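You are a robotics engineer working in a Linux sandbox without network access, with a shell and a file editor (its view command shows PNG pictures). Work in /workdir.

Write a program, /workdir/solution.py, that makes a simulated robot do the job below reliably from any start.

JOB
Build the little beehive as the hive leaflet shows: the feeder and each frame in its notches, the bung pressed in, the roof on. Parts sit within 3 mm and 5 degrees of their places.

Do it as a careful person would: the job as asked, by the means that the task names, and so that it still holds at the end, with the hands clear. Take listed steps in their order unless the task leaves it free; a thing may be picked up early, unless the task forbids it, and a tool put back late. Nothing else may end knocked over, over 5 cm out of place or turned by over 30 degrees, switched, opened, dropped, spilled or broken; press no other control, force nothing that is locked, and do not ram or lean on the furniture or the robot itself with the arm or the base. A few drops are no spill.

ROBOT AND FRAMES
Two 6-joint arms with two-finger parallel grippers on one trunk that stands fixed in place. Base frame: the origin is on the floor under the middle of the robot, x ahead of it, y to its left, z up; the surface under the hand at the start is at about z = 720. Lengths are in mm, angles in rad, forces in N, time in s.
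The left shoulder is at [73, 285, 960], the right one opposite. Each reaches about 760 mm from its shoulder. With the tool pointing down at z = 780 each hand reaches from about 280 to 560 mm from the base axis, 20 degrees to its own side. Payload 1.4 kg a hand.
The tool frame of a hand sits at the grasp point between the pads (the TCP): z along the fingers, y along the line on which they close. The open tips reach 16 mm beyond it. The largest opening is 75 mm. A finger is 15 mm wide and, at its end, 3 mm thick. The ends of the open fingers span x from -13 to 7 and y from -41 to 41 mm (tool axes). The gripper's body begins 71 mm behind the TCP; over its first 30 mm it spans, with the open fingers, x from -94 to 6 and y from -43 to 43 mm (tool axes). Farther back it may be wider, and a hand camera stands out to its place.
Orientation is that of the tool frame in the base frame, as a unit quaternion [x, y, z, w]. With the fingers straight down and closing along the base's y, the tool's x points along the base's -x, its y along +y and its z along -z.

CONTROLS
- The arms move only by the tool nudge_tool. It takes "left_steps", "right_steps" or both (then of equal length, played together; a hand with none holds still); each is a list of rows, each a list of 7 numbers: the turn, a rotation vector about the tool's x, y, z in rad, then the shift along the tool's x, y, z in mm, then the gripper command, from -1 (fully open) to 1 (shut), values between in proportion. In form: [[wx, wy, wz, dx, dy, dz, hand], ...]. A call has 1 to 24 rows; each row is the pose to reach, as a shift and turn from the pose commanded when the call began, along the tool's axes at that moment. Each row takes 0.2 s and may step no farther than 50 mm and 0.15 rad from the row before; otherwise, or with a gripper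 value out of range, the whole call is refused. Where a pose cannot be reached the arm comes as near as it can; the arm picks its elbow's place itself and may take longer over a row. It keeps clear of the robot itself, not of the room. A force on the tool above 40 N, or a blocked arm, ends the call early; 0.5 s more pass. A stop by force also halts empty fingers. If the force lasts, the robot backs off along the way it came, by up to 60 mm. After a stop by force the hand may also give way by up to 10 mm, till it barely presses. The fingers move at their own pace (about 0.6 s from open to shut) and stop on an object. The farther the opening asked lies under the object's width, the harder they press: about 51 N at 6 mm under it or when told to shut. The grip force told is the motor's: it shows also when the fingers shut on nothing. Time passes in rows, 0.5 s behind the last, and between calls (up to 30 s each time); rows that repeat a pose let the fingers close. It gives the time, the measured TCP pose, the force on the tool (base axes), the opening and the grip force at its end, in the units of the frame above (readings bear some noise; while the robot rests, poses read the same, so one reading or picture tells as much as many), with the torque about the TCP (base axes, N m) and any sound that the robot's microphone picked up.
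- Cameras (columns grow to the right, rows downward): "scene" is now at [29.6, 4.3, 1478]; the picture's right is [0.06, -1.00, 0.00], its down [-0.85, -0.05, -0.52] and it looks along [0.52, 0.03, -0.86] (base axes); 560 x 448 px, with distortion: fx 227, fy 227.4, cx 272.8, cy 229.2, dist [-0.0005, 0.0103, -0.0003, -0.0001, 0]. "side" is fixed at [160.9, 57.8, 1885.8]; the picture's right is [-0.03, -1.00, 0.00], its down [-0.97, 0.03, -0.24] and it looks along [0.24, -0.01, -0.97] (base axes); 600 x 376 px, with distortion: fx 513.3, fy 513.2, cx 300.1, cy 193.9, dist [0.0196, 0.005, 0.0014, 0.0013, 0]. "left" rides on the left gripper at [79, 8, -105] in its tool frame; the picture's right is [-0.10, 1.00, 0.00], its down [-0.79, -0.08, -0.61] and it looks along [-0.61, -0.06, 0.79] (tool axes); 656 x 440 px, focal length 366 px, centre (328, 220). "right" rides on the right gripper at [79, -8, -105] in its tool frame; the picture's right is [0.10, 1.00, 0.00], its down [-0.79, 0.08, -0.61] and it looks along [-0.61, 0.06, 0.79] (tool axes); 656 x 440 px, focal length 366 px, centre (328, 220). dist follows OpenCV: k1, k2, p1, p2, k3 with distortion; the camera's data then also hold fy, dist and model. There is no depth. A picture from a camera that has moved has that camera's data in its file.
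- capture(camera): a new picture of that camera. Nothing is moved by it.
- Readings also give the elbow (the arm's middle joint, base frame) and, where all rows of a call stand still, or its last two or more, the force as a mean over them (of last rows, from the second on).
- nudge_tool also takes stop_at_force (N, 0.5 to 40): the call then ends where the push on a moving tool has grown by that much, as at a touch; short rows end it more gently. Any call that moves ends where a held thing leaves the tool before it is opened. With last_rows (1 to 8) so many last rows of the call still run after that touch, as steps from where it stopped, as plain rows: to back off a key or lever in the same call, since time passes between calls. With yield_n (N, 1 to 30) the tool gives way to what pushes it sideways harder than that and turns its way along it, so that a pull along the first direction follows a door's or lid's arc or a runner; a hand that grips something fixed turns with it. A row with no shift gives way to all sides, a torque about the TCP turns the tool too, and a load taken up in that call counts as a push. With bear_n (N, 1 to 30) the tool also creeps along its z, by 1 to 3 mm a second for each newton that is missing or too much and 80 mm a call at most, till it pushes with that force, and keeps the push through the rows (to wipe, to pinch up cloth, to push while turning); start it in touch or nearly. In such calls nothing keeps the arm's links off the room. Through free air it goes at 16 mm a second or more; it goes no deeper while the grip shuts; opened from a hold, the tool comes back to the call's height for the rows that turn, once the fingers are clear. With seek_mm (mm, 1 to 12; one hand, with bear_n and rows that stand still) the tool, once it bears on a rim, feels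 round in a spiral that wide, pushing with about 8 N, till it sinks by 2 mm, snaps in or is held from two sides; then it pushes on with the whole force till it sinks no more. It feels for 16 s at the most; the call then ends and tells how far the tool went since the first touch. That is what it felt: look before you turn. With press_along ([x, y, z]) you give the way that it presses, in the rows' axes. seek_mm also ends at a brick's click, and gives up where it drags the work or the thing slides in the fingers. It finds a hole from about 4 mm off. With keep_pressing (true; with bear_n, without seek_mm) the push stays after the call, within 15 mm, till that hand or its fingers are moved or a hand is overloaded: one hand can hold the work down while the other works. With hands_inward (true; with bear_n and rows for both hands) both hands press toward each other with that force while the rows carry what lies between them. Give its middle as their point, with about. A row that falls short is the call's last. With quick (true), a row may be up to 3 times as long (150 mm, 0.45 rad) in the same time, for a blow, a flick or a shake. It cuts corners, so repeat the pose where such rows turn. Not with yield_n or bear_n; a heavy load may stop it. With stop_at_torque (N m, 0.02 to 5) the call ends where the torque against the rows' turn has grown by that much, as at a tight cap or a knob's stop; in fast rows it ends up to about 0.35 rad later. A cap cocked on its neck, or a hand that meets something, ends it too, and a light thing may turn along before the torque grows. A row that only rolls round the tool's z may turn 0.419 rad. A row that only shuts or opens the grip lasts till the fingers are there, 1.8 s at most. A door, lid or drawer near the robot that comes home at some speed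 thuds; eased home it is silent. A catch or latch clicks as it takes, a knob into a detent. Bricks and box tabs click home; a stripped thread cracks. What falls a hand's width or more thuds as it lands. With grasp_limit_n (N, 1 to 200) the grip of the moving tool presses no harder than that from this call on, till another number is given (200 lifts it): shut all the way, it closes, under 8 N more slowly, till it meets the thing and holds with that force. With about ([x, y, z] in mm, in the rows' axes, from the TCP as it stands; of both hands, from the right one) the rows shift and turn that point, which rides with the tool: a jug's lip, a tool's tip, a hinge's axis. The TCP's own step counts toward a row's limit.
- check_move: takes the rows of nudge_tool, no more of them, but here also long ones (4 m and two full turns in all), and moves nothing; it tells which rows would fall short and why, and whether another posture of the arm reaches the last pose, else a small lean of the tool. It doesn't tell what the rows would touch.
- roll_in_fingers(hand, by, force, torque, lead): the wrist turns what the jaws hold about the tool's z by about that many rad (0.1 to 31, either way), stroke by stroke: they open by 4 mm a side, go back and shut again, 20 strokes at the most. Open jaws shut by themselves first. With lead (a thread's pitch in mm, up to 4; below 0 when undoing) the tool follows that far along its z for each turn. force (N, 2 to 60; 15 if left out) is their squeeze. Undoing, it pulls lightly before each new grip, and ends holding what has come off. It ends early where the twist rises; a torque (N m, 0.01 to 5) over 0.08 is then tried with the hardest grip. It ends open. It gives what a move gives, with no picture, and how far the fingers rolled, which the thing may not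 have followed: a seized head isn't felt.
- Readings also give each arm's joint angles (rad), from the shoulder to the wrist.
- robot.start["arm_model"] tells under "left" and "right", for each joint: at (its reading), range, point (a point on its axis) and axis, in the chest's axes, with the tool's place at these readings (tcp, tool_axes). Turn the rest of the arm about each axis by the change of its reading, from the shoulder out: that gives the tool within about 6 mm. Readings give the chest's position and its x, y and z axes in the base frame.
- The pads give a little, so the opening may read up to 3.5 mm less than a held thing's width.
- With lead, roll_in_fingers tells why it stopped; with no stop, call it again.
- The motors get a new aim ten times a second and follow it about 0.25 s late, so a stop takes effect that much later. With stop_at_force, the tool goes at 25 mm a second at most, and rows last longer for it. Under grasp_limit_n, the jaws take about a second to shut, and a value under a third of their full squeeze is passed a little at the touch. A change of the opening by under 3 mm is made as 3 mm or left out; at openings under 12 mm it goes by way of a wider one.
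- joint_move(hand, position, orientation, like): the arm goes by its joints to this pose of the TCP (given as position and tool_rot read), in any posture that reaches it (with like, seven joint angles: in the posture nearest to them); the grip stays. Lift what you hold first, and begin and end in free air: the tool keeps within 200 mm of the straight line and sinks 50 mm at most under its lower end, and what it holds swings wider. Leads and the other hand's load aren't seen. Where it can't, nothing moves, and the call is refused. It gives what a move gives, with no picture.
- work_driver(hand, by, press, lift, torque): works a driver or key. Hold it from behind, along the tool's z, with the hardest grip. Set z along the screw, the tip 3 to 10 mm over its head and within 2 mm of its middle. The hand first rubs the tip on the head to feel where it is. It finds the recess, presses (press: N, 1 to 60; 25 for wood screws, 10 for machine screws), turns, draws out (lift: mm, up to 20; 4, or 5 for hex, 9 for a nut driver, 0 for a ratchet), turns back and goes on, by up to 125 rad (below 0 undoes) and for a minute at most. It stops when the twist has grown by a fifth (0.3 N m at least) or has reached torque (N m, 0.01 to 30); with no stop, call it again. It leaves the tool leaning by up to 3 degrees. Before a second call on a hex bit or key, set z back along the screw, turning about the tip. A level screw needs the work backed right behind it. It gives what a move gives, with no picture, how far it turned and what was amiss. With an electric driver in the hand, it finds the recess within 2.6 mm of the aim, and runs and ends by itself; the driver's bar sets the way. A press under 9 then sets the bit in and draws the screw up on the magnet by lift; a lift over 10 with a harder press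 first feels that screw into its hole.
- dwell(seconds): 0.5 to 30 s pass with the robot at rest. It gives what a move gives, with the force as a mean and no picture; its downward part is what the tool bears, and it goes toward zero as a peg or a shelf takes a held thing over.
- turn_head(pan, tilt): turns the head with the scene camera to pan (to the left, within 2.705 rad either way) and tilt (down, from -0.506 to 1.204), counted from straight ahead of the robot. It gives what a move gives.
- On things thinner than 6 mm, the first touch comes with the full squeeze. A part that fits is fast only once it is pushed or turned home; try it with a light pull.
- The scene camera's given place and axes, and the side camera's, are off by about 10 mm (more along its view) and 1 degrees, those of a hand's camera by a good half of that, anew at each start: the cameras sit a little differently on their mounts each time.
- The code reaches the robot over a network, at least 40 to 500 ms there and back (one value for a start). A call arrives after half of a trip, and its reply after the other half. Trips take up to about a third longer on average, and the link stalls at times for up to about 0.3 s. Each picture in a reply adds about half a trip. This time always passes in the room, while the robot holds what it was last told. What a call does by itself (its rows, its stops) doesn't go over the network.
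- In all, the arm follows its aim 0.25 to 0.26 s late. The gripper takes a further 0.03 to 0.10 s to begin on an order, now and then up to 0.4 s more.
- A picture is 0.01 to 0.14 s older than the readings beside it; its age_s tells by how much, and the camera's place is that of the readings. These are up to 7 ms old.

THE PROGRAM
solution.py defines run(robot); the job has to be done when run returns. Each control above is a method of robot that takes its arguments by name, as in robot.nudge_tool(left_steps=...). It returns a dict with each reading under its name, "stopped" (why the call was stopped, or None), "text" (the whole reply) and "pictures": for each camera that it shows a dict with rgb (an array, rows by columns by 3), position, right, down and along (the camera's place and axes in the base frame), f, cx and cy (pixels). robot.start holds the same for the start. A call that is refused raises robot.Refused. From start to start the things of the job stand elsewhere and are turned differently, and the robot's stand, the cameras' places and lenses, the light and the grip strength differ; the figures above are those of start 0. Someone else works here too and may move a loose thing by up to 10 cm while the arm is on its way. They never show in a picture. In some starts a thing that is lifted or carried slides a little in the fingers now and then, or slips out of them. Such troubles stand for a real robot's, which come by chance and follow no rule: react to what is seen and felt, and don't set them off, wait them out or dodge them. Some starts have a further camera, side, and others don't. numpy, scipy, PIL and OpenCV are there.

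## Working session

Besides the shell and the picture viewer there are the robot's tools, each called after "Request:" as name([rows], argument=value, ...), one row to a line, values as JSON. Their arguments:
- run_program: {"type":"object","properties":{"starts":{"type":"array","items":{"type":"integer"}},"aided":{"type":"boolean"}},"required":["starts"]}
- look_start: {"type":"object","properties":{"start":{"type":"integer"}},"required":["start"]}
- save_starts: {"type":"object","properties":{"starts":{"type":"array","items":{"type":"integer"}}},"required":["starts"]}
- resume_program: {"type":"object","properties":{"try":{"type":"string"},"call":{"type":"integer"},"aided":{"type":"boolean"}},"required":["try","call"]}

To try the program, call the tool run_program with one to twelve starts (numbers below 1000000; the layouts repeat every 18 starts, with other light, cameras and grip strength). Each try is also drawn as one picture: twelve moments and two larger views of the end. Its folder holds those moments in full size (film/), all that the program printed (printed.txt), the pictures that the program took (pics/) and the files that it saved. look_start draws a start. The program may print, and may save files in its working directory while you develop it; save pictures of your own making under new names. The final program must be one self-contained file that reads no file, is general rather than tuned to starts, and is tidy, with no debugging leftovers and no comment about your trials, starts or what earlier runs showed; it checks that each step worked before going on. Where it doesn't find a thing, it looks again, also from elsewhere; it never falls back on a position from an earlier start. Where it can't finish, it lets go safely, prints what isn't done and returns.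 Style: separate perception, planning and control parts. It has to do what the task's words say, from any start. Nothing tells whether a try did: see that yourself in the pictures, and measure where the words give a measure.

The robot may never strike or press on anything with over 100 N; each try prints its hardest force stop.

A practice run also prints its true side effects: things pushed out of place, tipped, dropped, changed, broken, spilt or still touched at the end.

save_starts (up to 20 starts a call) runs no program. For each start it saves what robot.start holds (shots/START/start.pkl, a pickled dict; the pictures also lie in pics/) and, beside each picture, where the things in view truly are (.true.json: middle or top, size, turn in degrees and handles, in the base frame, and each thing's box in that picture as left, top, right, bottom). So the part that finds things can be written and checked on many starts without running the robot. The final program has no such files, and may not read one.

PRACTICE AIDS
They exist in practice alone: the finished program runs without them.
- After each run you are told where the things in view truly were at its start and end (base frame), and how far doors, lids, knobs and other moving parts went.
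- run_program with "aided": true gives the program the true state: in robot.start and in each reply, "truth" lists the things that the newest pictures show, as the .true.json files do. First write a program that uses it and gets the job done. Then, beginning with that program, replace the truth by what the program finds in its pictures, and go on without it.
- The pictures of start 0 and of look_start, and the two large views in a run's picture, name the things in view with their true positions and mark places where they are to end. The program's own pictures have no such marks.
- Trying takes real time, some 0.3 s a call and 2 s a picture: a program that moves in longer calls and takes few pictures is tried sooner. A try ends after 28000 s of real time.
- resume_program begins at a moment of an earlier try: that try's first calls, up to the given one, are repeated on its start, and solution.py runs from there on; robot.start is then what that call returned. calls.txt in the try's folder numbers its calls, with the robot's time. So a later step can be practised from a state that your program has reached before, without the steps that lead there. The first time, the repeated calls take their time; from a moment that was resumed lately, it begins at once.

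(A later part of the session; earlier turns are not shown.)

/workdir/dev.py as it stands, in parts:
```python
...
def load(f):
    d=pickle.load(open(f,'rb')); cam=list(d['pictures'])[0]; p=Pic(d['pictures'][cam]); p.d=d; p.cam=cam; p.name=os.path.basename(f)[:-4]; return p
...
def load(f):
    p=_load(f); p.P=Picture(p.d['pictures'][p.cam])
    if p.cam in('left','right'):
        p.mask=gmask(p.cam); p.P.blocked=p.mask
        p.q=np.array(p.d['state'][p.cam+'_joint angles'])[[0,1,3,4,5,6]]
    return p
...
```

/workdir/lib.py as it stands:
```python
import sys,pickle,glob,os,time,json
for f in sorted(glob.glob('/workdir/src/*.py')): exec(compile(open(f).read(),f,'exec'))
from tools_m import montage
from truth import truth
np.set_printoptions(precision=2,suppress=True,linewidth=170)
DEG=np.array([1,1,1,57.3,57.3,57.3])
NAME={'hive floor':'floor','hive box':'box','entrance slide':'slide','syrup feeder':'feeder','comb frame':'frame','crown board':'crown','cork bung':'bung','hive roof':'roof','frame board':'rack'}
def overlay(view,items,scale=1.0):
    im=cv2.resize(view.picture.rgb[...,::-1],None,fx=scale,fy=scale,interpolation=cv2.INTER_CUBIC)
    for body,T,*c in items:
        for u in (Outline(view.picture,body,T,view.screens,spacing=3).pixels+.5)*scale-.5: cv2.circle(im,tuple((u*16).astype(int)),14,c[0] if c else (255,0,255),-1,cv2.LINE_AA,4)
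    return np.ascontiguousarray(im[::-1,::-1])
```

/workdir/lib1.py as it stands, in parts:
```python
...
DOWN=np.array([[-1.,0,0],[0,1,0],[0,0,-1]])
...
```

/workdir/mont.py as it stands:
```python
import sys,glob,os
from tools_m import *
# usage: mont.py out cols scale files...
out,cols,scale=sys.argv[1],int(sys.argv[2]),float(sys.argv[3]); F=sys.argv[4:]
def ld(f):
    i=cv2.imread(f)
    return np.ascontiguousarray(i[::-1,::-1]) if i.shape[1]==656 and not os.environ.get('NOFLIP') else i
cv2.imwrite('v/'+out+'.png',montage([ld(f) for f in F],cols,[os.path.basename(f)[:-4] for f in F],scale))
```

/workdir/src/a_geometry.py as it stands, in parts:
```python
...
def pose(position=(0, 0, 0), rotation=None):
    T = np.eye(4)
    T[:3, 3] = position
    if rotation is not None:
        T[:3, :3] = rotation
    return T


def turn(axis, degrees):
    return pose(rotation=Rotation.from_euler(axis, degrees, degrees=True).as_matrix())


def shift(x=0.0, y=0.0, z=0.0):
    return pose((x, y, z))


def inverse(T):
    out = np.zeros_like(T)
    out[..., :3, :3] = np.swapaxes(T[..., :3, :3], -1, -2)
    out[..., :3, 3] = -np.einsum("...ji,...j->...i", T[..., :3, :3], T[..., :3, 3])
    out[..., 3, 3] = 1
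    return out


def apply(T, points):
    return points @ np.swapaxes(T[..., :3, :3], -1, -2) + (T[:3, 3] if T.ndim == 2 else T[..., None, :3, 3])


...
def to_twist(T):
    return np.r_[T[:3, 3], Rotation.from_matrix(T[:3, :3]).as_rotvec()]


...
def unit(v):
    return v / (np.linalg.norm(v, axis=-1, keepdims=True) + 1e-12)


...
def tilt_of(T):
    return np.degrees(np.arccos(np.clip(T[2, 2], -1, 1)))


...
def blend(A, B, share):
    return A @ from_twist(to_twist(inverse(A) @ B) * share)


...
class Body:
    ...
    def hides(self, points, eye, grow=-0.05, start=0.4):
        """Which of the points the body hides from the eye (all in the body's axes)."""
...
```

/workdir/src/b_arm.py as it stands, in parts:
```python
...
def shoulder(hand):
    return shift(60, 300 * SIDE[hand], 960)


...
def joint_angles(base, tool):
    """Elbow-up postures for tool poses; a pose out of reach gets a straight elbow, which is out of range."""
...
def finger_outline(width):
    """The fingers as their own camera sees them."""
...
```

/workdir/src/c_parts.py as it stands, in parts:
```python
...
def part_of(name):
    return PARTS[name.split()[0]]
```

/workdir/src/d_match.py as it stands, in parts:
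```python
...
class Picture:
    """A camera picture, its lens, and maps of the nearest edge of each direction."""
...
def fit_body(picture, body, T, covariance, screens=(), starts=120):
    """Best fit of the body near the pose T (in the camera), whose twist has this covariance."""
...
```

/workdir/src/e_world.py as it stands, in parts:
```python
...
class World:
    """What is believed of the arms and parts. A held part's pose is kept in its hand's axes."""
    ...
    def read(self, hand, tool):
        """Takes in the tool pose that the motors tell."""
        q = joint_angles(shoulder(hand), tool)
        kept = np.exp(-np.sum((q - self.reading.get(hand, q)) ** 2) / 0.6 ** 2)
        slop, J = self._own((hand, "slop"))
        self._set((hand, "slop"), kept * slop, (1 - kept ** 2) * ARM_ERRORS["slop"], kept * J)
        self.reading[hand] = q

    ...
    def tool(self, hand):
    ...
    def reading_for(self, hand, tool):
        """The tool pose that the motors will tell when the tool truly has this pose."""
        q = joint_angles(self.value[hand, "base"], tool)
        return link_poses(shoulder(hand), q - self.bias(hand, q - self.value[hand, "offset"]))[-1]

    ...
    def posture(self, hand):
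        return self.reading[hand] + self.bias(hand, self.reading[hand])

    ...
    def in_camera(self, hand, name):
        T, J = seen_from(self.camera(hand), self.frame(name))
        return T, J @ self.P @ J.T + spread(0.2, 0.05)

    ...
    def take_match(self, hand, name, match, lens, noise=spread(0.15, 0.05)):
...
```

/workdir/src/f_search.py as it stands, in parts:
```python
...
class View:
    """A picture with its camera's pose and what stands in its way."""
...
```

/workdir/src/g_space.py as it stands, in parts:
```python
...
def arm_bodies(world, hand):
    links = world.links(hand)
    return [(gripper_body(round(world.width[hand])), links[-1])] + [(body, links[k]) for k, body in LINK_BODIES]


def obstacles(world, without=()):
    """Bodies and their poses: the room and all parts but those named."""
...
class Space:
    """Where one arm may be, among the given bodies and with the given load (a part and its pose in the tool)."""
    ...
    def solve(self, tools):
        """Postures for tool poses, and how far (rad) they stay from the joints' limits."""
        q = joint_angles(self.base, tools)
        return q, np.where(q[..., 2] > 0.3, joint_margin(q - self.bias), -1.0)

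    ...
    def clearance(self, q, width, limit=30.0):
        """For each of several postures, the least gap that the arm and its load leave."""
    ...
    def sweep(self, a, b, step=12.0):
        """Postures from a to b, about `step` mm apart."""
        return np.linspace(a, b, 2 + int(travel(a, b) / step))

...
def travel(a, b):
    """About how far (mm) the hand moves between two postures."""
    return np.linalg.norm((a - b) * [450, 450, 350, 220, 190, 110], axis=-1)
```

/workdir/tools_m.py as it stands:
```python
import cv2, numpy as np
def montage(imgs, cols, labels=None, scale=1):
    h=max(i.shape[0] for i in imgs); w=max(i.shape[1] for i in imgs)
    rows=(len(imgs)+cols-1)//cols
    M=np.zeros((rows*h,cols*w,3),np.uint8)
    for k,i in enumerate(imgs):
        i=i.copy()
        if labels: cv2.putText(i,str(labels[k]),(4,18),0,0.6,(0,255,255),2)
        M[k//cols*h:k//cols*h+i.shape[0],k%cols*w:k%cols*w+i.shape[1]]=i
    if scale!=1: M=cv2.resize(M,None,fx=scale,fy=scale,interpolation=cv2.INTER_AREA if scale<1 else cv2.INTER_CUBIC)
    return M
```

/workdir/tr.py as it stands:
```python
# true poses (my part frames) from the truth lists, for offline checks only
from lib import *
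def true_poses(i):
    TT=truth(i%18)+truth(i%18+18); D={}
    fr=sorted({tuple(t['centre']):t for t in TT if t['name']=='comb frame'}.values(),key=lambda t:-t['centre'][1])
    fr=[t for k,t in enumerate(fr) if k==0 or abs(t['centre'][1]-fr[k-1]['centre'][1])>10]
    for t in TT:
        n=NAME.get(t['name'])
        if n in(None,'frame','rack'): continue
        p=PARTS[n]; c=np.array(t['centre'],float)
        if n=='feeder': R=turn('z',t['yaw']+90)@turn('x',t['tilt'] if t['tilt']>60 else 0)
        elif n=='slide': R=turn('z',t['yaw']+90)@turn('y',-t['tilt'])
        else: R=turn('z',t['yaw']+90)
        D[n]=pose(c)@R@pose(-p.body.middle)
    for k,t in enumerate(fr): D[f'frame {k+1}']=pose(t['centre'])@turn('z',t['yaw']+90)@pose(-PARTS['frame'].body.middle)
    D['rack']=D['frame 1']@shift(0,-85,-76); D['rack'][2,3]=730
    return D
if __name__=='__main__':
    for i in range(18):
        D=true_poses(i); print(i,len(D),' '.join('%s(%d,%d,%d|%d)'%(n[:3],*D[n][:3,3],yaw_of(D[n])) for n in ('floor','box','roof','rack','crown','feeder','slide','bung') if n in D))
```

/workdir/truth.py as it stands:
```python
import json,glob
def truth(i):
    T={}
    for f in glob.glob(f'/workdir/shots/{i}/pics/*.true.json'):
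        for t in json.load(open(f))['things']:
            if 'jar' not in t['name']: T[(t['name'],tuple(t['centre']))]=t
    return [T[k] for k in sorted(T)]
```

```bash
cd /workdir; cat t2.py t3.py dev2.py; ls runs/007_start0 | head -30; head -5 runs/007_start0/calls.txt; python - <<'E'
from lib import *
for i in (0,1,2,7,20,33):
    S=pickle.load(open(f'shots/{i}/start.pkl','rb'))
    for h in SIDE:
        T=pose(S[h+'_position'],Rotation.from_quat(S[h+'_tool_rot']).as_matrix())
        p=Picture(S['pictures'][h]); print(i,h,np.round(gap(inverse(T)@p.told_pose,CAMERA_MOUNT[h]),2),p.f,p.size,end=' | ')
    print()
print({k:v for k,v in S['pictures']['left'].items() if k!='rgb'}); print(S['left_tool_rot'],S.keys())
E
```

```text
from m_floor import *
W=World(); W.__dict__=pickle.load(open('v/W2.pkl','rb'))
def R(f,Tw,o,u,v,ur,vr,px=4):
    p=load(f'runs/{f}.pkl'); tell(W,p); settle(W,p); return rectify(p,inverse(p.T)@Tw,o,u,v,ur,vr,px=px)
C=pose((590,-242,730))@turn('z',-2); Fd=pose((429,-413,730))@turn('z',36); Rf=pose((581,384,730))@turn('z',-3); Rk=W.pose('rack')
X,Y,Z=np.eye(3)
I=[R('007_start0/rack14',C,(0,0,26),-Y,X,(-135,135),(-80,80),2.5),R('007_start0/rack14',C,(0,0,8),-Y,X,(-135,135),(-80,80),2.5),
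R('005_start0/feeder3',Fd,(0,12,0),X,Z,(-70,70),(-10,100),3.6),R('005_start0/feeder0',Fd,(0,0,81),X,Y,(-70,70),(-40,40),4.5),
R('005_start0/roof1',Rf,(0,0,46),-Y,X,(-135,135),(-100,80),2.4),R('007_start0/rack00',Rk,(0,0,20),-Y,X,(90,200),(-90,50),3)]
cv2.imwrite('v/a.png',montage(I,2))
from tr import *
for i in map(int,sys.argv[1:]):
    st=pickle.load(open(f'shots/{i}/start.pkl','rb')); W=World(); D=true_poses(i); print(i,end=' ')
    for h,n in (('left','floor'),('right','stock')):
        P=Picture(st['pictures'][h]); W.read(h,P.told_pose@inverse(CAMERA_MOUNT[h])); w=round(st[h+'_width'],1)
        T,C=W.in_camera(h,h); m=fit_body(P,finger_outline(w),T,C,starts=300); W.take_match(h,h,m,P.lens)
        cam,J=W.camera(h); v=View(P,cam,J@W.P@J.T,[(gripper_body(round(w)),inverse(W.value[h,'mount']),2)])
        R=search(v,PARTS[n],[shift(z=730 if n=='stock' else 720)],(200,-450),(700,250)); Tt=D['rack' if n=='stock' else n]
        print('| f%.2f'%m.score,' '.join('%.2f(%d,%d,%d)'%(r,*((cam@m.T)-Tt)[:2,3],yaw_of(inverse(Tt)@cam@m.T)) for r,m in R[:2]),end=' ')
    print()
from m_box import *
for f in ('b_arm','e_world'): exec(open(f'/workdir/src/{f}.py').read())
FING=[((-5.4,5.3),2.74,15.8),((-16.9,5.9),4.47,3.2),((-27.6,6.7),6.7,-13),((-54.7,8.4),21.9,-53.8)]
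def fingers(w,spacing=1.5):
    S=[loft(*[(x,span(w/2,w/2+t,s),z) for x,t,z in L]) for s in (1,-1) for L in (FING[:3],FING[2:])]
    B=Body(S,spacing); P=B.points
    k=(P[:,2]>-50)&(np.abs(P[:,2]+13)>.01)&~((np.abs(P[:,1])<w/2+.01)&(P[:,0]>3)&(P[:,2]<15.7))
    for n in ('points','along','normals','outline_only','edge'): setattr(B,n,getattr(B,n)[k])
    B.outline_only[:]=True; return B
PALM=Body([block((-98,8),(-62,62),(-95,-54))],0)
def tell(W,p):
    W.read(p.cam,p.P.told_pose@inverse(CAMERA_MOUNT[p.cam])); W.width[p.cam]=p.d['state'][p.cam+'_width']
def screens(W,h):
    M=inverse(W.value[h,'mount']); return [(fingers(W.width[h]),M,2),(PALM,M,2)]
def see(W,p,name,B,starts=300,need=.6,scr=()):
    h=p.cam; p.P.lens=W.value[h,'lens'].copy(); T,C=W.in_camera(h,name)
    m=fit_body(p.P,B,T,C,[] if name==h else screens(W,h)+list(scr),starts); e=to_twist(inverse(T)@m.T)
    if m.score>need: W.take_match(h,name,m,p.P.lens)
    return m,e
def settle(W,p):
    h=p.cam; p.T=W.camera(h)[0]; L=W.value[h,'lens']; p.P.lens=L.copy(); p.proj=p.P.project; p.P._maps=None
if __name__=='__main__':
    W=World(); 
    for h in SIDE:
        for k in range(3):
            p=load(f'runs/007_start0/grip_{h}{k}.pkl'); tell(W,p); m,e=see(W,p,h,fingers(W.width[h])); print(h,k,round(m.score,2),to_twist(inverse(CAMERA_MOUNT[h])@W.value[h,'mount'])*[1,1,1,57,57,57])
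    W.put('box',pose((399.5,395,730))@turn('z',-3),spread((.4,.4,.3),(.1,.1,.3))); B=box()
    for f in sorted(glob.glob('runs/007_start0/box*.pkl'))+sorted(glob.glob('runs/005_start0/box*.pkl')):
        p=load(f); tell(W,p); C=W.in_camera('left','box')[1]; m,e=see(W,p,'box',B); print(p.name,round(m.score,2),e*[1,1,1,57,57,57],np.sqrt(np.diag(C))*[1,1,1,57,57,57])
    for k in ('offset','flex'): print(k,np.degrees(W.value['left',k]))
    print(to_twist(inverse(shoulder('left'))@W.value['left','base'])*[1,1,1,57,57,57],to_twist(inverse(CAMERA_MOUNT['left'])@W.value['left','mount'])*[1,1,1,57,57,57],W.value['left','lens']*[100,1,1,100])
    pickle.dump(W.__dict__,open('v/W0.pkl','wb'))
box00.pkl
box00.png
box01.pkl
box01.png
box02.pkl
box02.png
box03.pkl
box03.png
box04.pkl
box04.png
box06.pkl
box06.png
box07.pkl
box07.png
box08.pkl
box08.png
box09.pkl
box09.png
box10.pkl
box10.png
box11.pkl
box11.png
box12.pkl
box12.png
box13.pkl
box13.png
box14.pkl
box14.png
box15.pkl
box15.png
1 2.0 s nudge_tool
2 3.1 s nudge_tool
3 5.0 s nudge_tool
4 5.2 s capture
5 7.4 s nudge_tool
0 left [0.66 0.11] 366.1 [656 440] | 0 right [0.58 0.09] 366.1 [656 440] | 
1 left [0.67 0.1 ] 366.1 [656 440] | 1 right [0.22 0.06] 366.1 [656 440] | 
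2 left [4.25 0.11] 366.1 [656 440] | 2 right [0.54 0.08] 366.1 [656 440] | 
7 left [0.74 0.12] 366.1 [656 440] | 7 right [0.34 0.09] 366.1 [656 440] | 
20 left [0.76 0.06] 366.1 [656 440] | 20 right [0.86 0.07] 366.1 [656 440] | 
33 left [0.52 0.01] 366.1 [656 440] | 33 right [0.59 0.09] 366.1 [656 440] | 
{'position': array([ 192.9,   -5.6, 1058.7]), 'right': array([ 0.1 ,  0.99, -0.01]), 'down': array([ 0.79, -0.08,  0.61]), 'along': array([ 0.61, -0.07, -0.79]), 'f': 366.1, 'cx': 328.0, 'cy': 220.0, 'age_s': 0.022}
[0.002, 1.0, -0.003, -0.001] dict_keys(['stopped', 'text', 't', 'left_position', 'left_tool_rot', 'left_force', 'left_wrist_torque', 'left_width', 'left_grasp_force', 'left_joint angles', 'left_elbow', 'right_position', 'right_tool_rot', 'right_force', 'right_wrist_torque', 'right_width', 'right_grasp_force', 'right_joint angles', 'right_elbow', 'chest position', 'chest axes', 'head pan, tilt', 'pictures', 'arm_model'])
```

```bash
cd /workdir; cat > src/i_views.py <<'E'
# ======================================================================================
# Planning III: where to look from
# ======================================================================================

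PARK = np.array([0.0, -0.5, 1.75, 1.3, 0.0, 0.0])
FREE_RAY = unit(np.array([0.0, -0.3, 1.0]))


def viewpoint(world, hand, target, distance, direction, subjects=(), earlier=()):
    """A posture that shows the target in the part of the picture that the fingers leave free; None if there is none.

    The line of sight is to run near `direction`, apart from the earlier ones, and unblocked to the subjects."""
    space, mount = Space.now(world, hand), world.value[hand, "mount"]
    ray = mount[:3, :3] @ FREE_RAY
    angles = itertools.product(range(-135, 136, 15), range(-20, 71, 10), (0, -25, 25, -50, 50))
    turns = np.tile(np.eye(4), (19 * 10 * 5, 1, 1))
    turns[:, :3, :3] = Rotation.from_euler("ZYX", np.array(list(angles)) * [1, -1, 1], degrees=True).as_matrix()
    farther = np.repeat([1.0, 1.25, 1.55], len(turns))
    tools = np.concatenate([pose(target) @ turns @ DOWN @ pose(-mount[:3, 3] - ray * distance * k) for k in (1, 1.25, 1.55)])
    q, margin = space.solve(tools)
    rays = tools[:, :3, :3] @ ray
    cost = (4 * (1 - rays @ unit(np.array(direction, float))) + 1.5 * (farther - 1) + 2 * np.maximum(0.3 - margin, 0)
            + 0.0004 * travel(q, world.posture(hand)))
    for other in earlier:
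        cost += 1.5 * np.exp((rays @ other - 1) / 0.06)
    order = np.flatnonzero(margin > 0.08)
    order = order[np.argsort(cost[order])][:600]
    best = (np.inf, None)
    for batch in np.array_split(order, 1 + len(order) // 30):
        if not len(batch) or cost[batch[0]] > best[0]:
            break
        for k in batch[space.clearance(q[batch], world.width[hand]) > 26][:8]:
            hidden = [hidden_share(world, hand, name, tools[k] @ mount[:, 3]) for name in subjects]
            best = min(best, (cost[k] + 3 * max(hidden, default=0), q[k]), key=lambda option: option[0])
    return best[1]


def hidden_share(world, hand, name, eye):
    """Share of a part's edges that other things hide from the eye."""
    body, T = part_of(name).body, world.pose(name)
    points = body.points[::1 + len(body.points) // 150]
    points = apply(T, points[~body.hides(points, (inverse(T) @ eye)[:3])])
    hidden = np.zeros(len(points), bool)
    for other, S in obstacles(world, [name])[2:] + arm_bodies(world, OTHER[hand]):
        hidden |= other.hides(apply(inverse(S), points), (inverse(S) @ eye)[:3], start=2.5)
    return hidden.mean()
E
cat > src/j_arms.py <<'E'
# ======================================================================================
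# Control I: moving the arms and the fingers
# ======================================================================================

MOST_ROWS = 24


class Mishap(Exception):
    """Something did not go as planned; the step is taken up anew from what is then seen."""


class Arms:
    """Sends the arms to true poses, by way of the readings that the motors will give there."""

    def __init__(self, robot, world):
        self.robot, self.world = robot, world
        self.told, self.command = {}, {hand: -1.0 for hand in SIDE}
        self._take(robot.start)

    def _take(self, reply):
        self.reply = reply
        for hand in SIDE:
            self.told[hand] = pose(reply[f"{hand}_position"], Rotation.from_quat(reply[f"{hand}_tool_rot"]).as_matrix())
            self.world.read(hand, self.told[hand])
            self.world.width[hand] = float(reply[f"{hand}_width"])

    def _nudge(self, hand, readings, **options):
        """One call through these readings; gives why it stopped early, or None."""
        twists = [to_twist(inverse(self.told[hand]) @ reading) for reading in readings]
        rows = [[*map(float, v[3:]), *map(float, v[:3]), self.command[hand]] for v in twists]
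        self._take(self.robot.nudge_tool(**{f"{hand}_steps": rows}, **options))
        return self.reply["stopped"]

    def _play(self, hand, readings, step, **options):
        """Passes through finely spaced readings, `step` mm a row."""
        while len(readings):
            rows, last, k = [], self.told[hand], 0
            while k < len(readings) and len(rows) < MOST_ROWS:
                ahead = [max(mm / step, degrees / min(7.5, 0.22 * step)) for mm, degrees in
                         (gap(last, reading) for reading in readings[k:k + 40])]
                if ahead[0] > 1:
                    last = blend(last, readings[k], 0.95 / ahead[0])
                else:
                    k += next((n for n, size in enumerate(ahead) if size > 1), len(ahead))
                    last = readings[k - 1]
                rows.append(last)
            readings = readings[k:]
            stopped = self._nudge(hand, rows, **options)
            if stopped:
                return stopped
        return None

    def go(self, hand, posture):
        """Goes to a posture by a free route."""
        space = Space.now(self.world, hand)
        route = space.route(self.world.posture(hand), posture, self.world.width[hand])
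        if route is None:
            raise Mishap(f"no free route for the {hand} arm")
        for a, b in zip(route, route[1:]):
            readings = [self.world.reading_for(hand, T) for T in space.tool(space.sweep(a, b, 8.0))]
            stopped = self._play(hand, readings[1:], 30.0 if space.load else 42.0)
            if stopped:
                raise Mishap(f"the {hand} arm was stopped: {stopped}")

    def line(self, hand, tool, step=20.0, **options):
        """Goes straight to a tool pose; gives why it stopped early, or None."""
        start, goal = self.told[hand], self.world.reading_for(hand, tool)
        count = 1 + int(4 * max(gap(start, goal)) / step)
        return self._play(hand, [blend(start, goal, k / count) for k in range(1, count + 1)], step, **options)

    def settle(self, hand, tool, mm=0.5, degrees=0.2):
        """Takes out what the joints' friction has left of the way to a tool pose."""
        for _ in range(4):
            distance, angle = gap(self.world.pose(hand), tool)
            if distance < mm and angle < degrees or self.line(hand, tool):
                break

    def fingers(self, hand, width, **options):
        """Sets the opening; 0 shuts the fingers on what lies between them."""
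        self.command[hand] = float(np.clip(1 - 2 * width / OPEN_WIDTH, -1, 1))
        self._nudge(hand, [self.told[hand]] * 3, **options)
        for _ in range(3):
            before = self.world.width[hand]
            if abs(before - width) < 2.0:
                break
            self._nudge(hand, [self.told[hand]], **options)
            if abs(self.world.width[hand] - before) < 0.4:
                break
E
cat > src/k_eyes.py <<'E'
# ======================================================================================
# Perception IV: pictures from the hand cameras, and what they tell of known parts
# ======================================================================================

GOOD_FIT = 0.55


class Eyes:
    def __init__(self, robot, world):
        self.robot, self.world = robot, world

    def shoot(self, hand):
        picture = Picture(self.robot.capture(camera=hand)["pictures"][hand])
        self.world.read(hand, picture.told_pose @ inverse(CAMERA_MOUNT[hand]))
        picture.lens = self.world.value[hand, "lens"].copy()
        return picture

    def view(self, hand, picture, without=()):
        """The picture with all that is known to stand in it, but for the parts named."""
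        world = self.world
        camera, J = world.camera(hand)
        screens = [(body, T, 2.0) for body, T in arm_bodies(world, hand)[:1]]
        screens += [(body, T, 6.0) for body, T in arm_bodies(world, OTHER[hand])]
        screens += [(part_of(name).body, world.pose(name), 0.3) for name in world.holder if name not in without]
        return View(picture, camera, J @ world.P @ J.T, [(body, inverse(camera) @ T, grow) for body, T, grow in screens])

    def see_fingers(self, hand, picture):
        """Learns how the camera sits on its hand."""
        match = fit_body(picture, finger_outline(round(self.world.width[hand], 1)), *self.world.in_camera(hand, hand), starts=300)
        if match.score > 0.65:
            self.world.take_match(hand, hand, match, picture.lens)
        return match.score > 0.65

    def see(self, hand, picture, name):
        """Fits a part where it is believed to be; tells if it is there, or None where too little of it shows."""
        match = fit_body(picture, part_of(name).body, *self.world.in_camera(hand, name), self.view(hand, picture, [name]).screens)
        if match.count < 20:
            return None
        if match.score > GOOD_FIT:
            self.world.take_match(hand, name, match, picture.lens)
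        return match.score > GOOD_FIT
E
cat > t6.py <<'E'
from tr import *
SURVEY=[('left',(520,20,740),380,(0.35,-0.35,-1)),('left',(520,20,740),330,(0.7,-0.3,-0.7)),('left',(390,380,760),400,(0.3,0,-1)),('left',(600,390,750),420,(0.55,0,-1)),
('right',(520,-30,740),380,(0.35,0.35,-1)),('right',(420,-260,770),330,(0.7,0.3,-0.7)),('right',(290,-370,740),400,(0.1,0,-1)),('right',(440,-370,740),400,(0.3,0,-1)),('right',(590,-370,740),420,(0.55,0,-1))]
for i in map(int,sys.argv[1:]):
    S=pickle.load(open(f'shots/{i}/start.pkl','rb')); W=World()
    for h in SIDE:
        W.read(h,pose(S[h+'_position'],Rotation.from_quat(S[h+'_tool_rot']).as_matrix())); W.width[h]=75
    def go(h,q):
        t=time.time(); sp=Space.now(W,h); r=sp.route(W.posture(h),q,75); W.reading[h]=q
        return (None if r is None else len(r),round(time.time()-t,1))
    print(i,[go(h,PARK) for h in SIDE],W.pose('left')[:3,3],tilt_of(W.pose('left')@DOWN))
    for h,tg,d,di in SURVEY:
        if h=='right' and np.any(W.reading['left']!=PARK): print(go('left',PARK))
        t=time.time(); q=viewpoint(W,h,tg,d,di); dt=time.time()-t
        r=go(h,q); C=W.camera(h)[0]
        print(h,tg,q,W.pose(h)[:3,3].round(),(np.array(tg)-C[:3,3]).round(),'%.1f'%dt,r)
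E
python t6.py 0 17
```

```text
0 [(2, 0.0), (2, 0.0)] [ 264.5   300.   1101.87] 33.89576224164007
left (520, 20, 740) [-0.24  0.3   1.7   0.79 -0.43  1.45] [436.  96. 970.] [ 150.  -64. -343.] 0.0 (2, 0.0)
left (520, 20, 740) [-0.36  0.39  1.68  0.67 -0.25  0.64] [429.  88. 913.] [ 194.  -93. -250.] 0.0 (2, 0.0)
left (390, 380, 760) [-0.4  -0.31  2.12  1.17  0.53 -1.03] [ 292.  329. 1013.] [ 144.   22. -372.] 0.0 (2, 0.0)
left (600, 390, 750) [-0.07  0.2   1.63  0.88  0.35 -1.65] [ 485.  367. 1022.] [ 152.  -17. -391.] 0.0 (2, 0.0)
(2, 0.0)
right (520, -30, 740) [ 0.73  0.35  1.53  0.92 -0.28  0.89] [419. -87. 969.] [ 138.  136. -327.] 0.0 (2, 0.0)
right (420, -260, 770) [ 0.02 -0.2   2.13  0.87  0.08  0.23] [ 318. -291.  948.] [ 206.   67. -249.] 0.0 (2, 0.0)
right (290, -370, 740) [ 0.26 -0.4   2.1   1.34 -0.34  1.85] [ 279. -339. 1015.] [ -16.   -1. -400.] 0.0 (2, 0.0)
right (440, -370, 740) [ 0.23 -0.36  2.24  0.88 -0.41  1.5 ] [ 332. -346.  993.] [ 145.   17. -372.] 0.0 (2, 0.0)
right (590, -370, 740) [ 0.13  0.17  1.69  0.86 -0.37  1.6 ] [ 475. -347. 1012.] [ 152.   17. -391.] 0.0 (2, 0.0)
17 [(2, 0.0), (2, 0.0)] [ 264.5   300.   1101.87] 33.89576224164007
left (520, 20, 740) [-0.24  0.3   1.7   0.79 -0.43  1.45] [436.  96. 970.] [ 150.  -64. -343.] 0.0 (2, 0.0)
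left (520, 20, 740) [-0.36  0.39  1.68  0.67 -0.25  0.64] [429.  88. 913.] [ 194.  -93. -250.] 0.0 (2, 0.0)
left (390, 380, 760) [-0.4  -0.31  2.12  1.17  0.53 -1.03] [ 292.  329. 1013.] [ 144.   22. -372.] 0.0 (2, 0.0)
left (600, 390, 750) [-0.07  0.2   1.63  0.88  0.35 -1.65] [ 485.  367. 1022.] [ 152.  -17. -391.] 0.0 (2, 0.0)
(2, 0.0)
right (520, -30, 740) [ 0.73  0.35  1.53  0.92 -0.28  0.89] [419. -87. 969.] [ 138.  136. -327.] 0.0 (2, 0.0)
right (420, -260, 770) [ 0.02 -0.2   2.13  0.87  0.08  0.23] [ 318. -291.  948.] [ 206.   67. -249.] 0.0 (2, 0.0)
right (290, -370, 740) [ 0.26 -0.4   2.1   1.34 -0.34  1.85] [ 279. -339. 1015.] [ -16.   -1. -400.] 0.0 (2, 0.0)
right (440, -370, 740) [ 0.23 -0.36  2.24  0.88 -0.41  1.5 ] [ 332. -346.  993.] [ 145.   17. -372.] 0.0 (2, 0.0)
right (590, -370, 740) [ 0.13  0.17  1.69  0.86 -0.37  1.6 ] [ 475. -347. 1012.] [ 152.   17. -391.] 0.0 (2, 0.0)
```

```bash
cd /workdir; python - <<'E'
s=open('src/i_views.py').read()
s=s.replace("+ 0.0004 * travel(q, world.posture(hand)))","+ 0.15 * q[:, 4] ** 2 + 0.1 * q[:, 5] ** 2 + 0.0003 * travel(q, world.posture(hand)))")
open('src/i_views.py','w').write(s)
E
cat > dev_rec.py <<'E'
# ---- development only: records every picture with the belief before it
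import pickle, time as _time
_LOG=open('log.txt','w'); _N=[0]; _T0=_time.time()
np.set_printoptions(precision=2,suppress=True,linewidth=200)
DEG=np.array([1,1,1,57.3,57.3,57.3])
def log(*a): print(*a,file=_LOG,flush=True)
class _Rec:
    def __init__(s,r): s.r=r; s.start=r.start; s.truth=r.start.get('truth'); s.calls=0; s.t=0
    def capture(s,**k):
        s.calls+=1; s.last=s.r.capture(**k); return s.last
    def __getattr__(s,n):
        def f(**k):
            s.calls+=1; r=getattr(s.r,n)(**k); s.t=r.get('t',s.t)
            if r.get('stopped'): log('  STOPPED',s.calls,r['stopped'])
            return r
        return f
_shoot=Eyes.shoot
def shoot(self,hand):
    p=_shoot(self,hand); _N[0]+=1; r=self.robot.last
    pickle.dump(dict(hand=hand,world=self.world.__dict__,data=r['pictures'][hand],truth=r.get('truth')),open('s%03d.pkl'%_N[0],'wb'))
    log('shot',_N[0],hand,'call',self.robot.calls,'t %.0f real %.0f cpu %.0f'%(self.robot.t,_time.time()-_T0,_time.process_time())); return p
Eyes.shoot=shoot
E
cat > dev_survey.py <<'E'
SURVEY=[('left',(520,20,740),380,(0.35,-0.35,-1)),('left',(520,20,740),330,(0.7,-0.3,-0.7)),('left',(380,380,760),400,(0.3,0,-1)),('left',(600,390,750),420,(0.55,0,-1)),
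('right',(520,-30,740),380,(0.35,0.35,-1)),('right',(420,-260,770),330,(0.7,0.3,-0.7)),('right',(280,-370,740),400,(0.1,0,-1)),('right',(440,-370,740),400,(0.3,0,-1)),('right',(600,-370,740),420,(0.55,0,-1))]
def run(robot):
    robot=_Rec(robot); W=World(); A=Arms(robot,W); E=Eyes(robot,W)
    for h in SIDE: A.go(h,PARK)
    for k,(h,tg,d,di) in enumerate(SURVEY):
        if k==4: A.go('left',PARK)
        q=viewpoint(W,h,tg,d,di); A.go(h,q); log(to_twist(inverse(Space.now(W,h).tool(q))@W.pose(h))*DEG); E.shoot(h)
    A.go('right',PARK)
    if TEST:
      for h in SIDE:
        T=shift(430,100*SIDE[h],930)@turn('y',-25)@DOWN; A.go(h,Space.now(W,h).solve(T)[0])
        for d in [(0,0,0),(2,0,0),(0,2,0),(0,0,-2),(-1,-1,0),(0,0,-20),(1,0,0),(0,-3,0),(0,0,-10),(0,0,10)]:
            T=shift(*d)@T; out=[]
            for k in range(5):
                A.line(h,T); e=to_twist(inverse(T)@W.pose(h))*DEG; out.append('%.1f/%.2f'%(np.linalg.norm(e[:3]),np.linalg.norm(e[3:])))
            log(h,d,*out,A.reply[h+'_force'])
        A.fingers(h,30); log(W.width[h]); A.fingers(h,0); log(W.width[h],A.reply[h+'_grasp_force']); A.fingers(h,75); log(W.width[h],robot.calls)
        A.go(h,PARK)
      log(A.reply['text'])
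E
cat > build.sh <<'E'
#!/bin/bash
# build.sh [dev files...] : solution.py from src/ plus development tails
cd /workdir; { first=1; for f in src/*.py "$@"; do [ $first = 1 ] || printf '\n\n'; first=0; cat $f; done; } > solution.py; python -m py_compile solution.py && wc -l solution.py
E
chmod +x build.sh; echo TEST=1 > v/flag.py; ./build.sh dev_rec.py dev_survey.py v/flag.py
```

```text
1600 solution.py
```

Request:
run_program(starts=[1], aided=true)

```text
start 1: the program ran to its end; ended at 167 s after 132 calls; force stops 0; side effects: none; picture: runs/008_start1/film.png
truly, at the start (base frame, mm): hive box middle [450.0, 330.0, 782.0], turned -87.0 degrees; entrance slide middle [463.0, -539.0, 725.0], turned 79.0 degrees; comb frame middle [458.0, -190.0, 776.0], turned -90.0 degrees; comb frame middle [458.0, -224.0, 776.0], turned -90.0 degrees; comb frame middle [458.0, -258.0, 776.0], turned -90.0 degrees; comb frame middle [458.0, -292.0, 776.0], turned -90.0 degrees; comb frame middle [458.0, -326.0, 776.0], turned -90.0 degrees; syrup feeder middle [480.0, -453.0, 770.0], turned 117.0 degrees; crown board middle [620.0, -290.0, 743.0], turned -90.0 degrees; hive roof middle [718.0, 397.0, 762.0], turned 51.0 degrees; cork bung middle [356.0, -493.0, 731.0], turned -112.0 degrees; bottled ratatouille jar middle [122.0, -721.0, 1003.0], turned -166.0 degrees; bottled plums jar middle [363.0, -720.0, 1003.0], turned -176.0 degrees; bottled plums jar middle [486.0, -720.0, 1003.0], turned 168.0 degrees; hive floor middle [545.0, 0.0, 739.0], turned -90.0 degrees; bottled pears jar middle [243.0, -725.0, 683.0], turned -155.0 degrees
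truly, at the end (base frame, mm): hive box middle [450.0, 330.0, 782.0], turned -87.0 degrees; entrance slide middle [463.0, -539.0, 725.0], turned 79.0 degrees; comb frame middle [458.0, -190.0, 776.0], turned -90.0 degrees; comb frame middle [458.0, -224.0, 776.0], turned -90.0 degrees; comb frame middle [458.0, -258.0, 776.0], turned -90.0 degrees; comb frame middle [458.0, -292.0, 776.0], turned -90.0 degrees; comb frame middle [458.0, -326.0, 776.0], turned -90.0 degrees; syrup feeder middle [480.0, -453.0, 770.0], turned 117.0 degrees; crown board middle [620.0, -290.0, 743.0], turned -90.0 degrees; hive roof middle [718.0, 397.0, 762.0], turned 51.0 degrees; cork bung middle [356.0, -493.0, 731.0], turned -112.0 degrees; bottled plums jar middle [363.0, -720.0, 1003.0], turned -176.0 degrees; frame board middle [540.0, -320.0, 767.0], turned -90.0 degrees
```

```bash
cd /workdir; cat runs/008_start1/log.txt; ls runs/008_start1 runs/008_start1/pics | head -50 | tr '\n' ' '; python mont.py a 3 0.7 runs/008_start1/pics/*[1-9]_*t.png runs/008_start1/pics/*[1-9]0_*t.png
```

```text
[-2.52  2.18 -2.89  0.09 -0.24  0.34]
shot 1 left call 4 t 7 real 25 cpu 2
[-2.34 -2.48 -0.81  0.33  0.31 -0.59]
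shot 2 left call 6 t 10 real 34 cpu 2
[-2.61  0.48  0.22 -0.27 -0.3   0.26]
shot 3 left call 8 t 14 real 46 cpu 2
[ 1.91 -1.   -0.92 -0.46  0.14  0.51]
shot 4 left call 10 t 16 real 54 cpu 2
[-0.55  0.61 -3.   -0.   -0.52 -0.17]
shot 5 right call 13 t 22 real 72 cpu 2
[-0.44  5.71  1.83 -0.47  0.65  0.04]
shot 6 right call 15 t 24 real 81 cpu 2
[-1.29 -2.04  1.8  -0.11 -0.23  0.11]
shot 7 right call 17 t 27 real 89 cpu 2
[ 2.03 -2.34 -2.69  0.48  0.24  0.19]
shot 8 right call 19 t 29 real 96 cpu 2
[-0.39 -0.54 -2.42  0.05 -0.15 -0.36]
shot 9 right call 21 t 31 real 104 cpu 2
left (0, 0, 0) 1.8/0.21 2.3/0.27 1.4/0.24 2.8/0.54 2.4/0.50 [0.2, 0.2, 0.1]
left (2, 0, 0) 0.6/0.59 3.9/0.60 1.3/0.37 0.2/0.21 0.3/0.24 [-1.2, 0.0, 0.1]
left (0, 2, 0) 1.5/0.24 1.7/0.21 1.7/0.24 1.3/0.33 1.6/0.39 [-3.3, 1.6, -0.7]
left (0, 0, -2) 3.5/0.44 0.5/0.18 0.8/0.29 1.6/0.23 1.8/0.24 [-2.3, 0.8, -0.4]
left (-1, -1, 0) 1.3/0.12 1.2/0.31 1.3/0.12 1.4/0.21 1.2/0.17 [5.6, -3.2, 0.3]
left (0, 0, -20) 6.0/0.90 2.2/0.29 1.8/0.29 1.8/0.37 1.3/0.04 [-4.6, 3.1, -1.2]
left (1, 0, 0) 1.4/0.13 1.4/0.13 2.7/0.34 1.6/0.23 1.8/0.34 [0.9, -0.1, 0.4]
left (0, -3, 0) 1.5/0.17 1.5/0.12 1.2/0.17 2.0/0.47 0.8/0.23 [-0.8, 1.0, -1.4]
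left (0, 0, -10) 2.9/0.17 2.0/0.13 1.3/0.12 1.1/0.12 1.0/0.12 [0.0, -1.1, 0.4]
left (0, 0, 10) 6.2/0.81 1.5/0.26 1.7/0.29 0.5/0.13 0.9/0.24 [-2.9, 1.6, -1.4]
30.1
0.0 43.8
74.9 76
right (0, 0, 0) 3.7/0.44 1.1/0.17 2.1/0.29 0.6/0.04 1.9/0.23 [-4.4, -0.9, -1.7]
right (2, 0, 0) 3.6/0.59 1.0/0.39 1.6/0.40 2.2/0.12 0.6/0.04 [-0.8, -0.6, -1.2]
right (0, 2, 0) 1.5/0.21 1.4/0.29 0.6/0.12 1.9/0.12 2.4/0.62 [1.5, 1.1, -0.4]
right (0, 0, -2) 1.9/0.40 0.9/0.24 0.9/0.24 1.5/0.24 1.8/0.21 [3.6, 1.6, 0.4]
right (-1, -1, 0) 1.4/0.21 1.7/0.33 1.0/0.21 0.7/0.04 1.3/0.17 [5.2, 3.1, 0.1]
right (0, 0, -20) 4.9/0.67 2.2/0.26 1.3/0.26 0.9/0.26 2.4/0.40 [-4.1, -3.1, -1.0]
right (1, 0, 0) 1.9/0.31 1.8/0.37 1.1/0.18 1.4/0.17 1.7/0.12 [-0.2, 0.1, -1.5]
right (0, -3, 0) 1.9/0.24 0.5/0.31 0.3/0.24 3.1/0.48 0.8/0.41 [1.7, 0.6, 0.5]
right (0, 0, -10) 5.0/0.65 2.3/0.31 1.6/0.21 0.9/0.04 0.9/0.04 [-1.2, -1.0, -0.7]
right (0, 0, 10) 2.8/0.56 0.5/0.04 0.6/0.04 1.3/0.18 1.0/0.21 [1.8, 1.3, 0.5]
30.4
0.0 39.2
74.9 131
t: 167.2
left_position: [265.5, 300.3, 1102.4]
left_tool_rot: [-0.002, 0.956, 0.0, 0.293]
left_force: [0.0, -0.8, -0.7]
left_wrist_torque: [0.0, 0.05, 0.06]
left_width: 74.9
left_grasp_force: 0.0
left_joint angles: [-0.003, -0.499, 0.0, 1.749, 1.297, 1.569, 0.002]
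left_elbow: [-45.9, 300.1, 1191.9]
right_position: [266.6, -299.5, 1102.4]
right_tool_rot: [0.002, 0.956, -0.001, 0.295]
right_force: [0.5, 1.3, 1.4]
right_wrist_torque: [0.0, -0.06, -0.01]
right_width: 74.9
right_grasp_force: 0.1
right_joint angles: [0.007, -0.499, 0.0, 1.751, 1.292, 1.578, 0.007]
right_elbow: [-45.8, -300.9, 1191.9]
right joints allow a turn about the tool's z of: [2.269, -2.269]
chest position: [0.1, -0.0, 960.0]
chest axes: [[1.0, 0.0, 0.0], [0.0, 1.0, 0.0], [0.0, 0.0, 1.0]]
head pan, tilt: [-0.077, 1.037]
runs/008_start1: calls.txt film film.png log.txt pics printed.txt s001.pkl s002.pkl s003.pkl s004.pkl s005.pkl s006.pkl s007.pkl s008.pkl s009.pkl solution.py  runs/008_start1/pics: 000_left.json 000_left.png 000_right.json 000_right.png 000_scene.json 000_scene.png 000_side.json 000_side.png 005_left.json 005_left.png 007_left.json 007_left.png 010_left.json 010_left.png 012_left.json 012_left.png 016_right.json 016_right.png 019_right.json 019_right.png 021_right.json 021_right.png 023_right.json 023_right.png 026_right.json 026_right.png 
```

View /workdir/v/a.png

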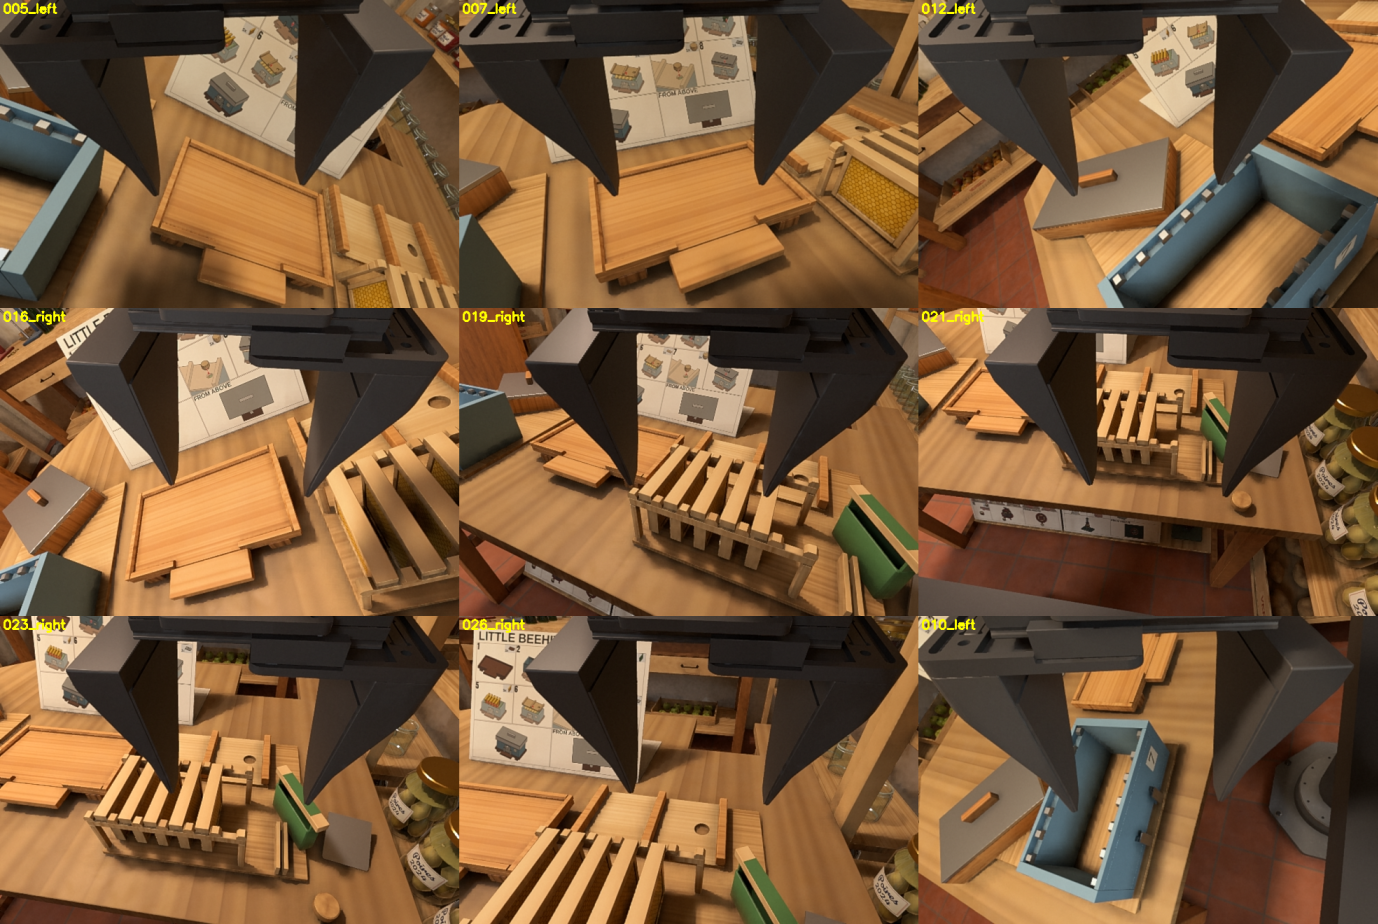

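```bash
cd /workdir; for d in runs/006*; do echo $d $(ls -l --time-style=+%H:%M:%S $d/film.png $d/solution.py $d/calls.txt | awk '{print $6}') $(tail -1 $d/calls.txt); done; cat > dev_id.py <<'E'
def run(robot):
    robot=_Rec(robot); W=World(); A=Arms(robot,W); D=[]
    for h in SIDE: A.go(h,PARK)
    h='right'; T=shift(430,-100,930)@turn('y',-25)@DOWN; A.go(h,Space.now(W,h).solve(T)[0])
    cmd=A.told[h].copy()
    def step(d,n=1,hold=0,reads=2):
        nonlocal cmd
        new=shift(*d)@cmd; v=to_twist(inverse(cmd)@new); cmd=new
        rows=[[0,0,0,*map(float,v[:3]*min(k,n)/n),-1] for k in range(1,n+hold+1)]
        for k in range(reads):
            r=robot.nudge_tool(right_steps=rows); A._take(r); rows=[[0,0,0,0,0,0,-1]]
            log(d if k==0 else '        ',n,hold,'t %.1f'%r['t'],(A.told[h]-cmd)[:3,3],np.degrees(joint_angles(shoulder(h),A.told[h])-joint_angles(shoulder(h),cmd)),r['right_force'])
    step((0,0,0),reads=3); step((0,0,-20),reads=4); step((0,0,-20),4,reads=3)
    for k in range(3): step((0,0,-1))
    for k in range(6): step((0,0,1))
    for k in range(6): step((0,1,0),reads=1)
    for k in range(6): step((1,0,0),reads=1)
    step((0,0,0),reads=3)
    step((0,0,20),4,reads=2); step((0,0,-20),4,reads=2); step((0,0,20),4,reads=1); step((0,0,-20),4,reads=2)
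    log(_time.time()-_T0)
E
./build.sh dev_rec.py dev_id.py
```

```text
runs/006_start11 00:00:00 00:00:00 09:14:07 23 30.5 s nudge_tool
runs/006_start15 00:00:00 00:00:00 09:14:07 23 29.8 s nudge_tool
runs/006_start2 00:00:00 00:00:00 09:14:07 23 34.1 s nudge_tool
runs/006_start3 00:00:00 00:00:00 09:14:05 23 33.5 s nudge_tool
runs/006_start5 00:00:00 00:00:00 09:14:57 23 33.0 s nudge_tool
1597 solution.py
```

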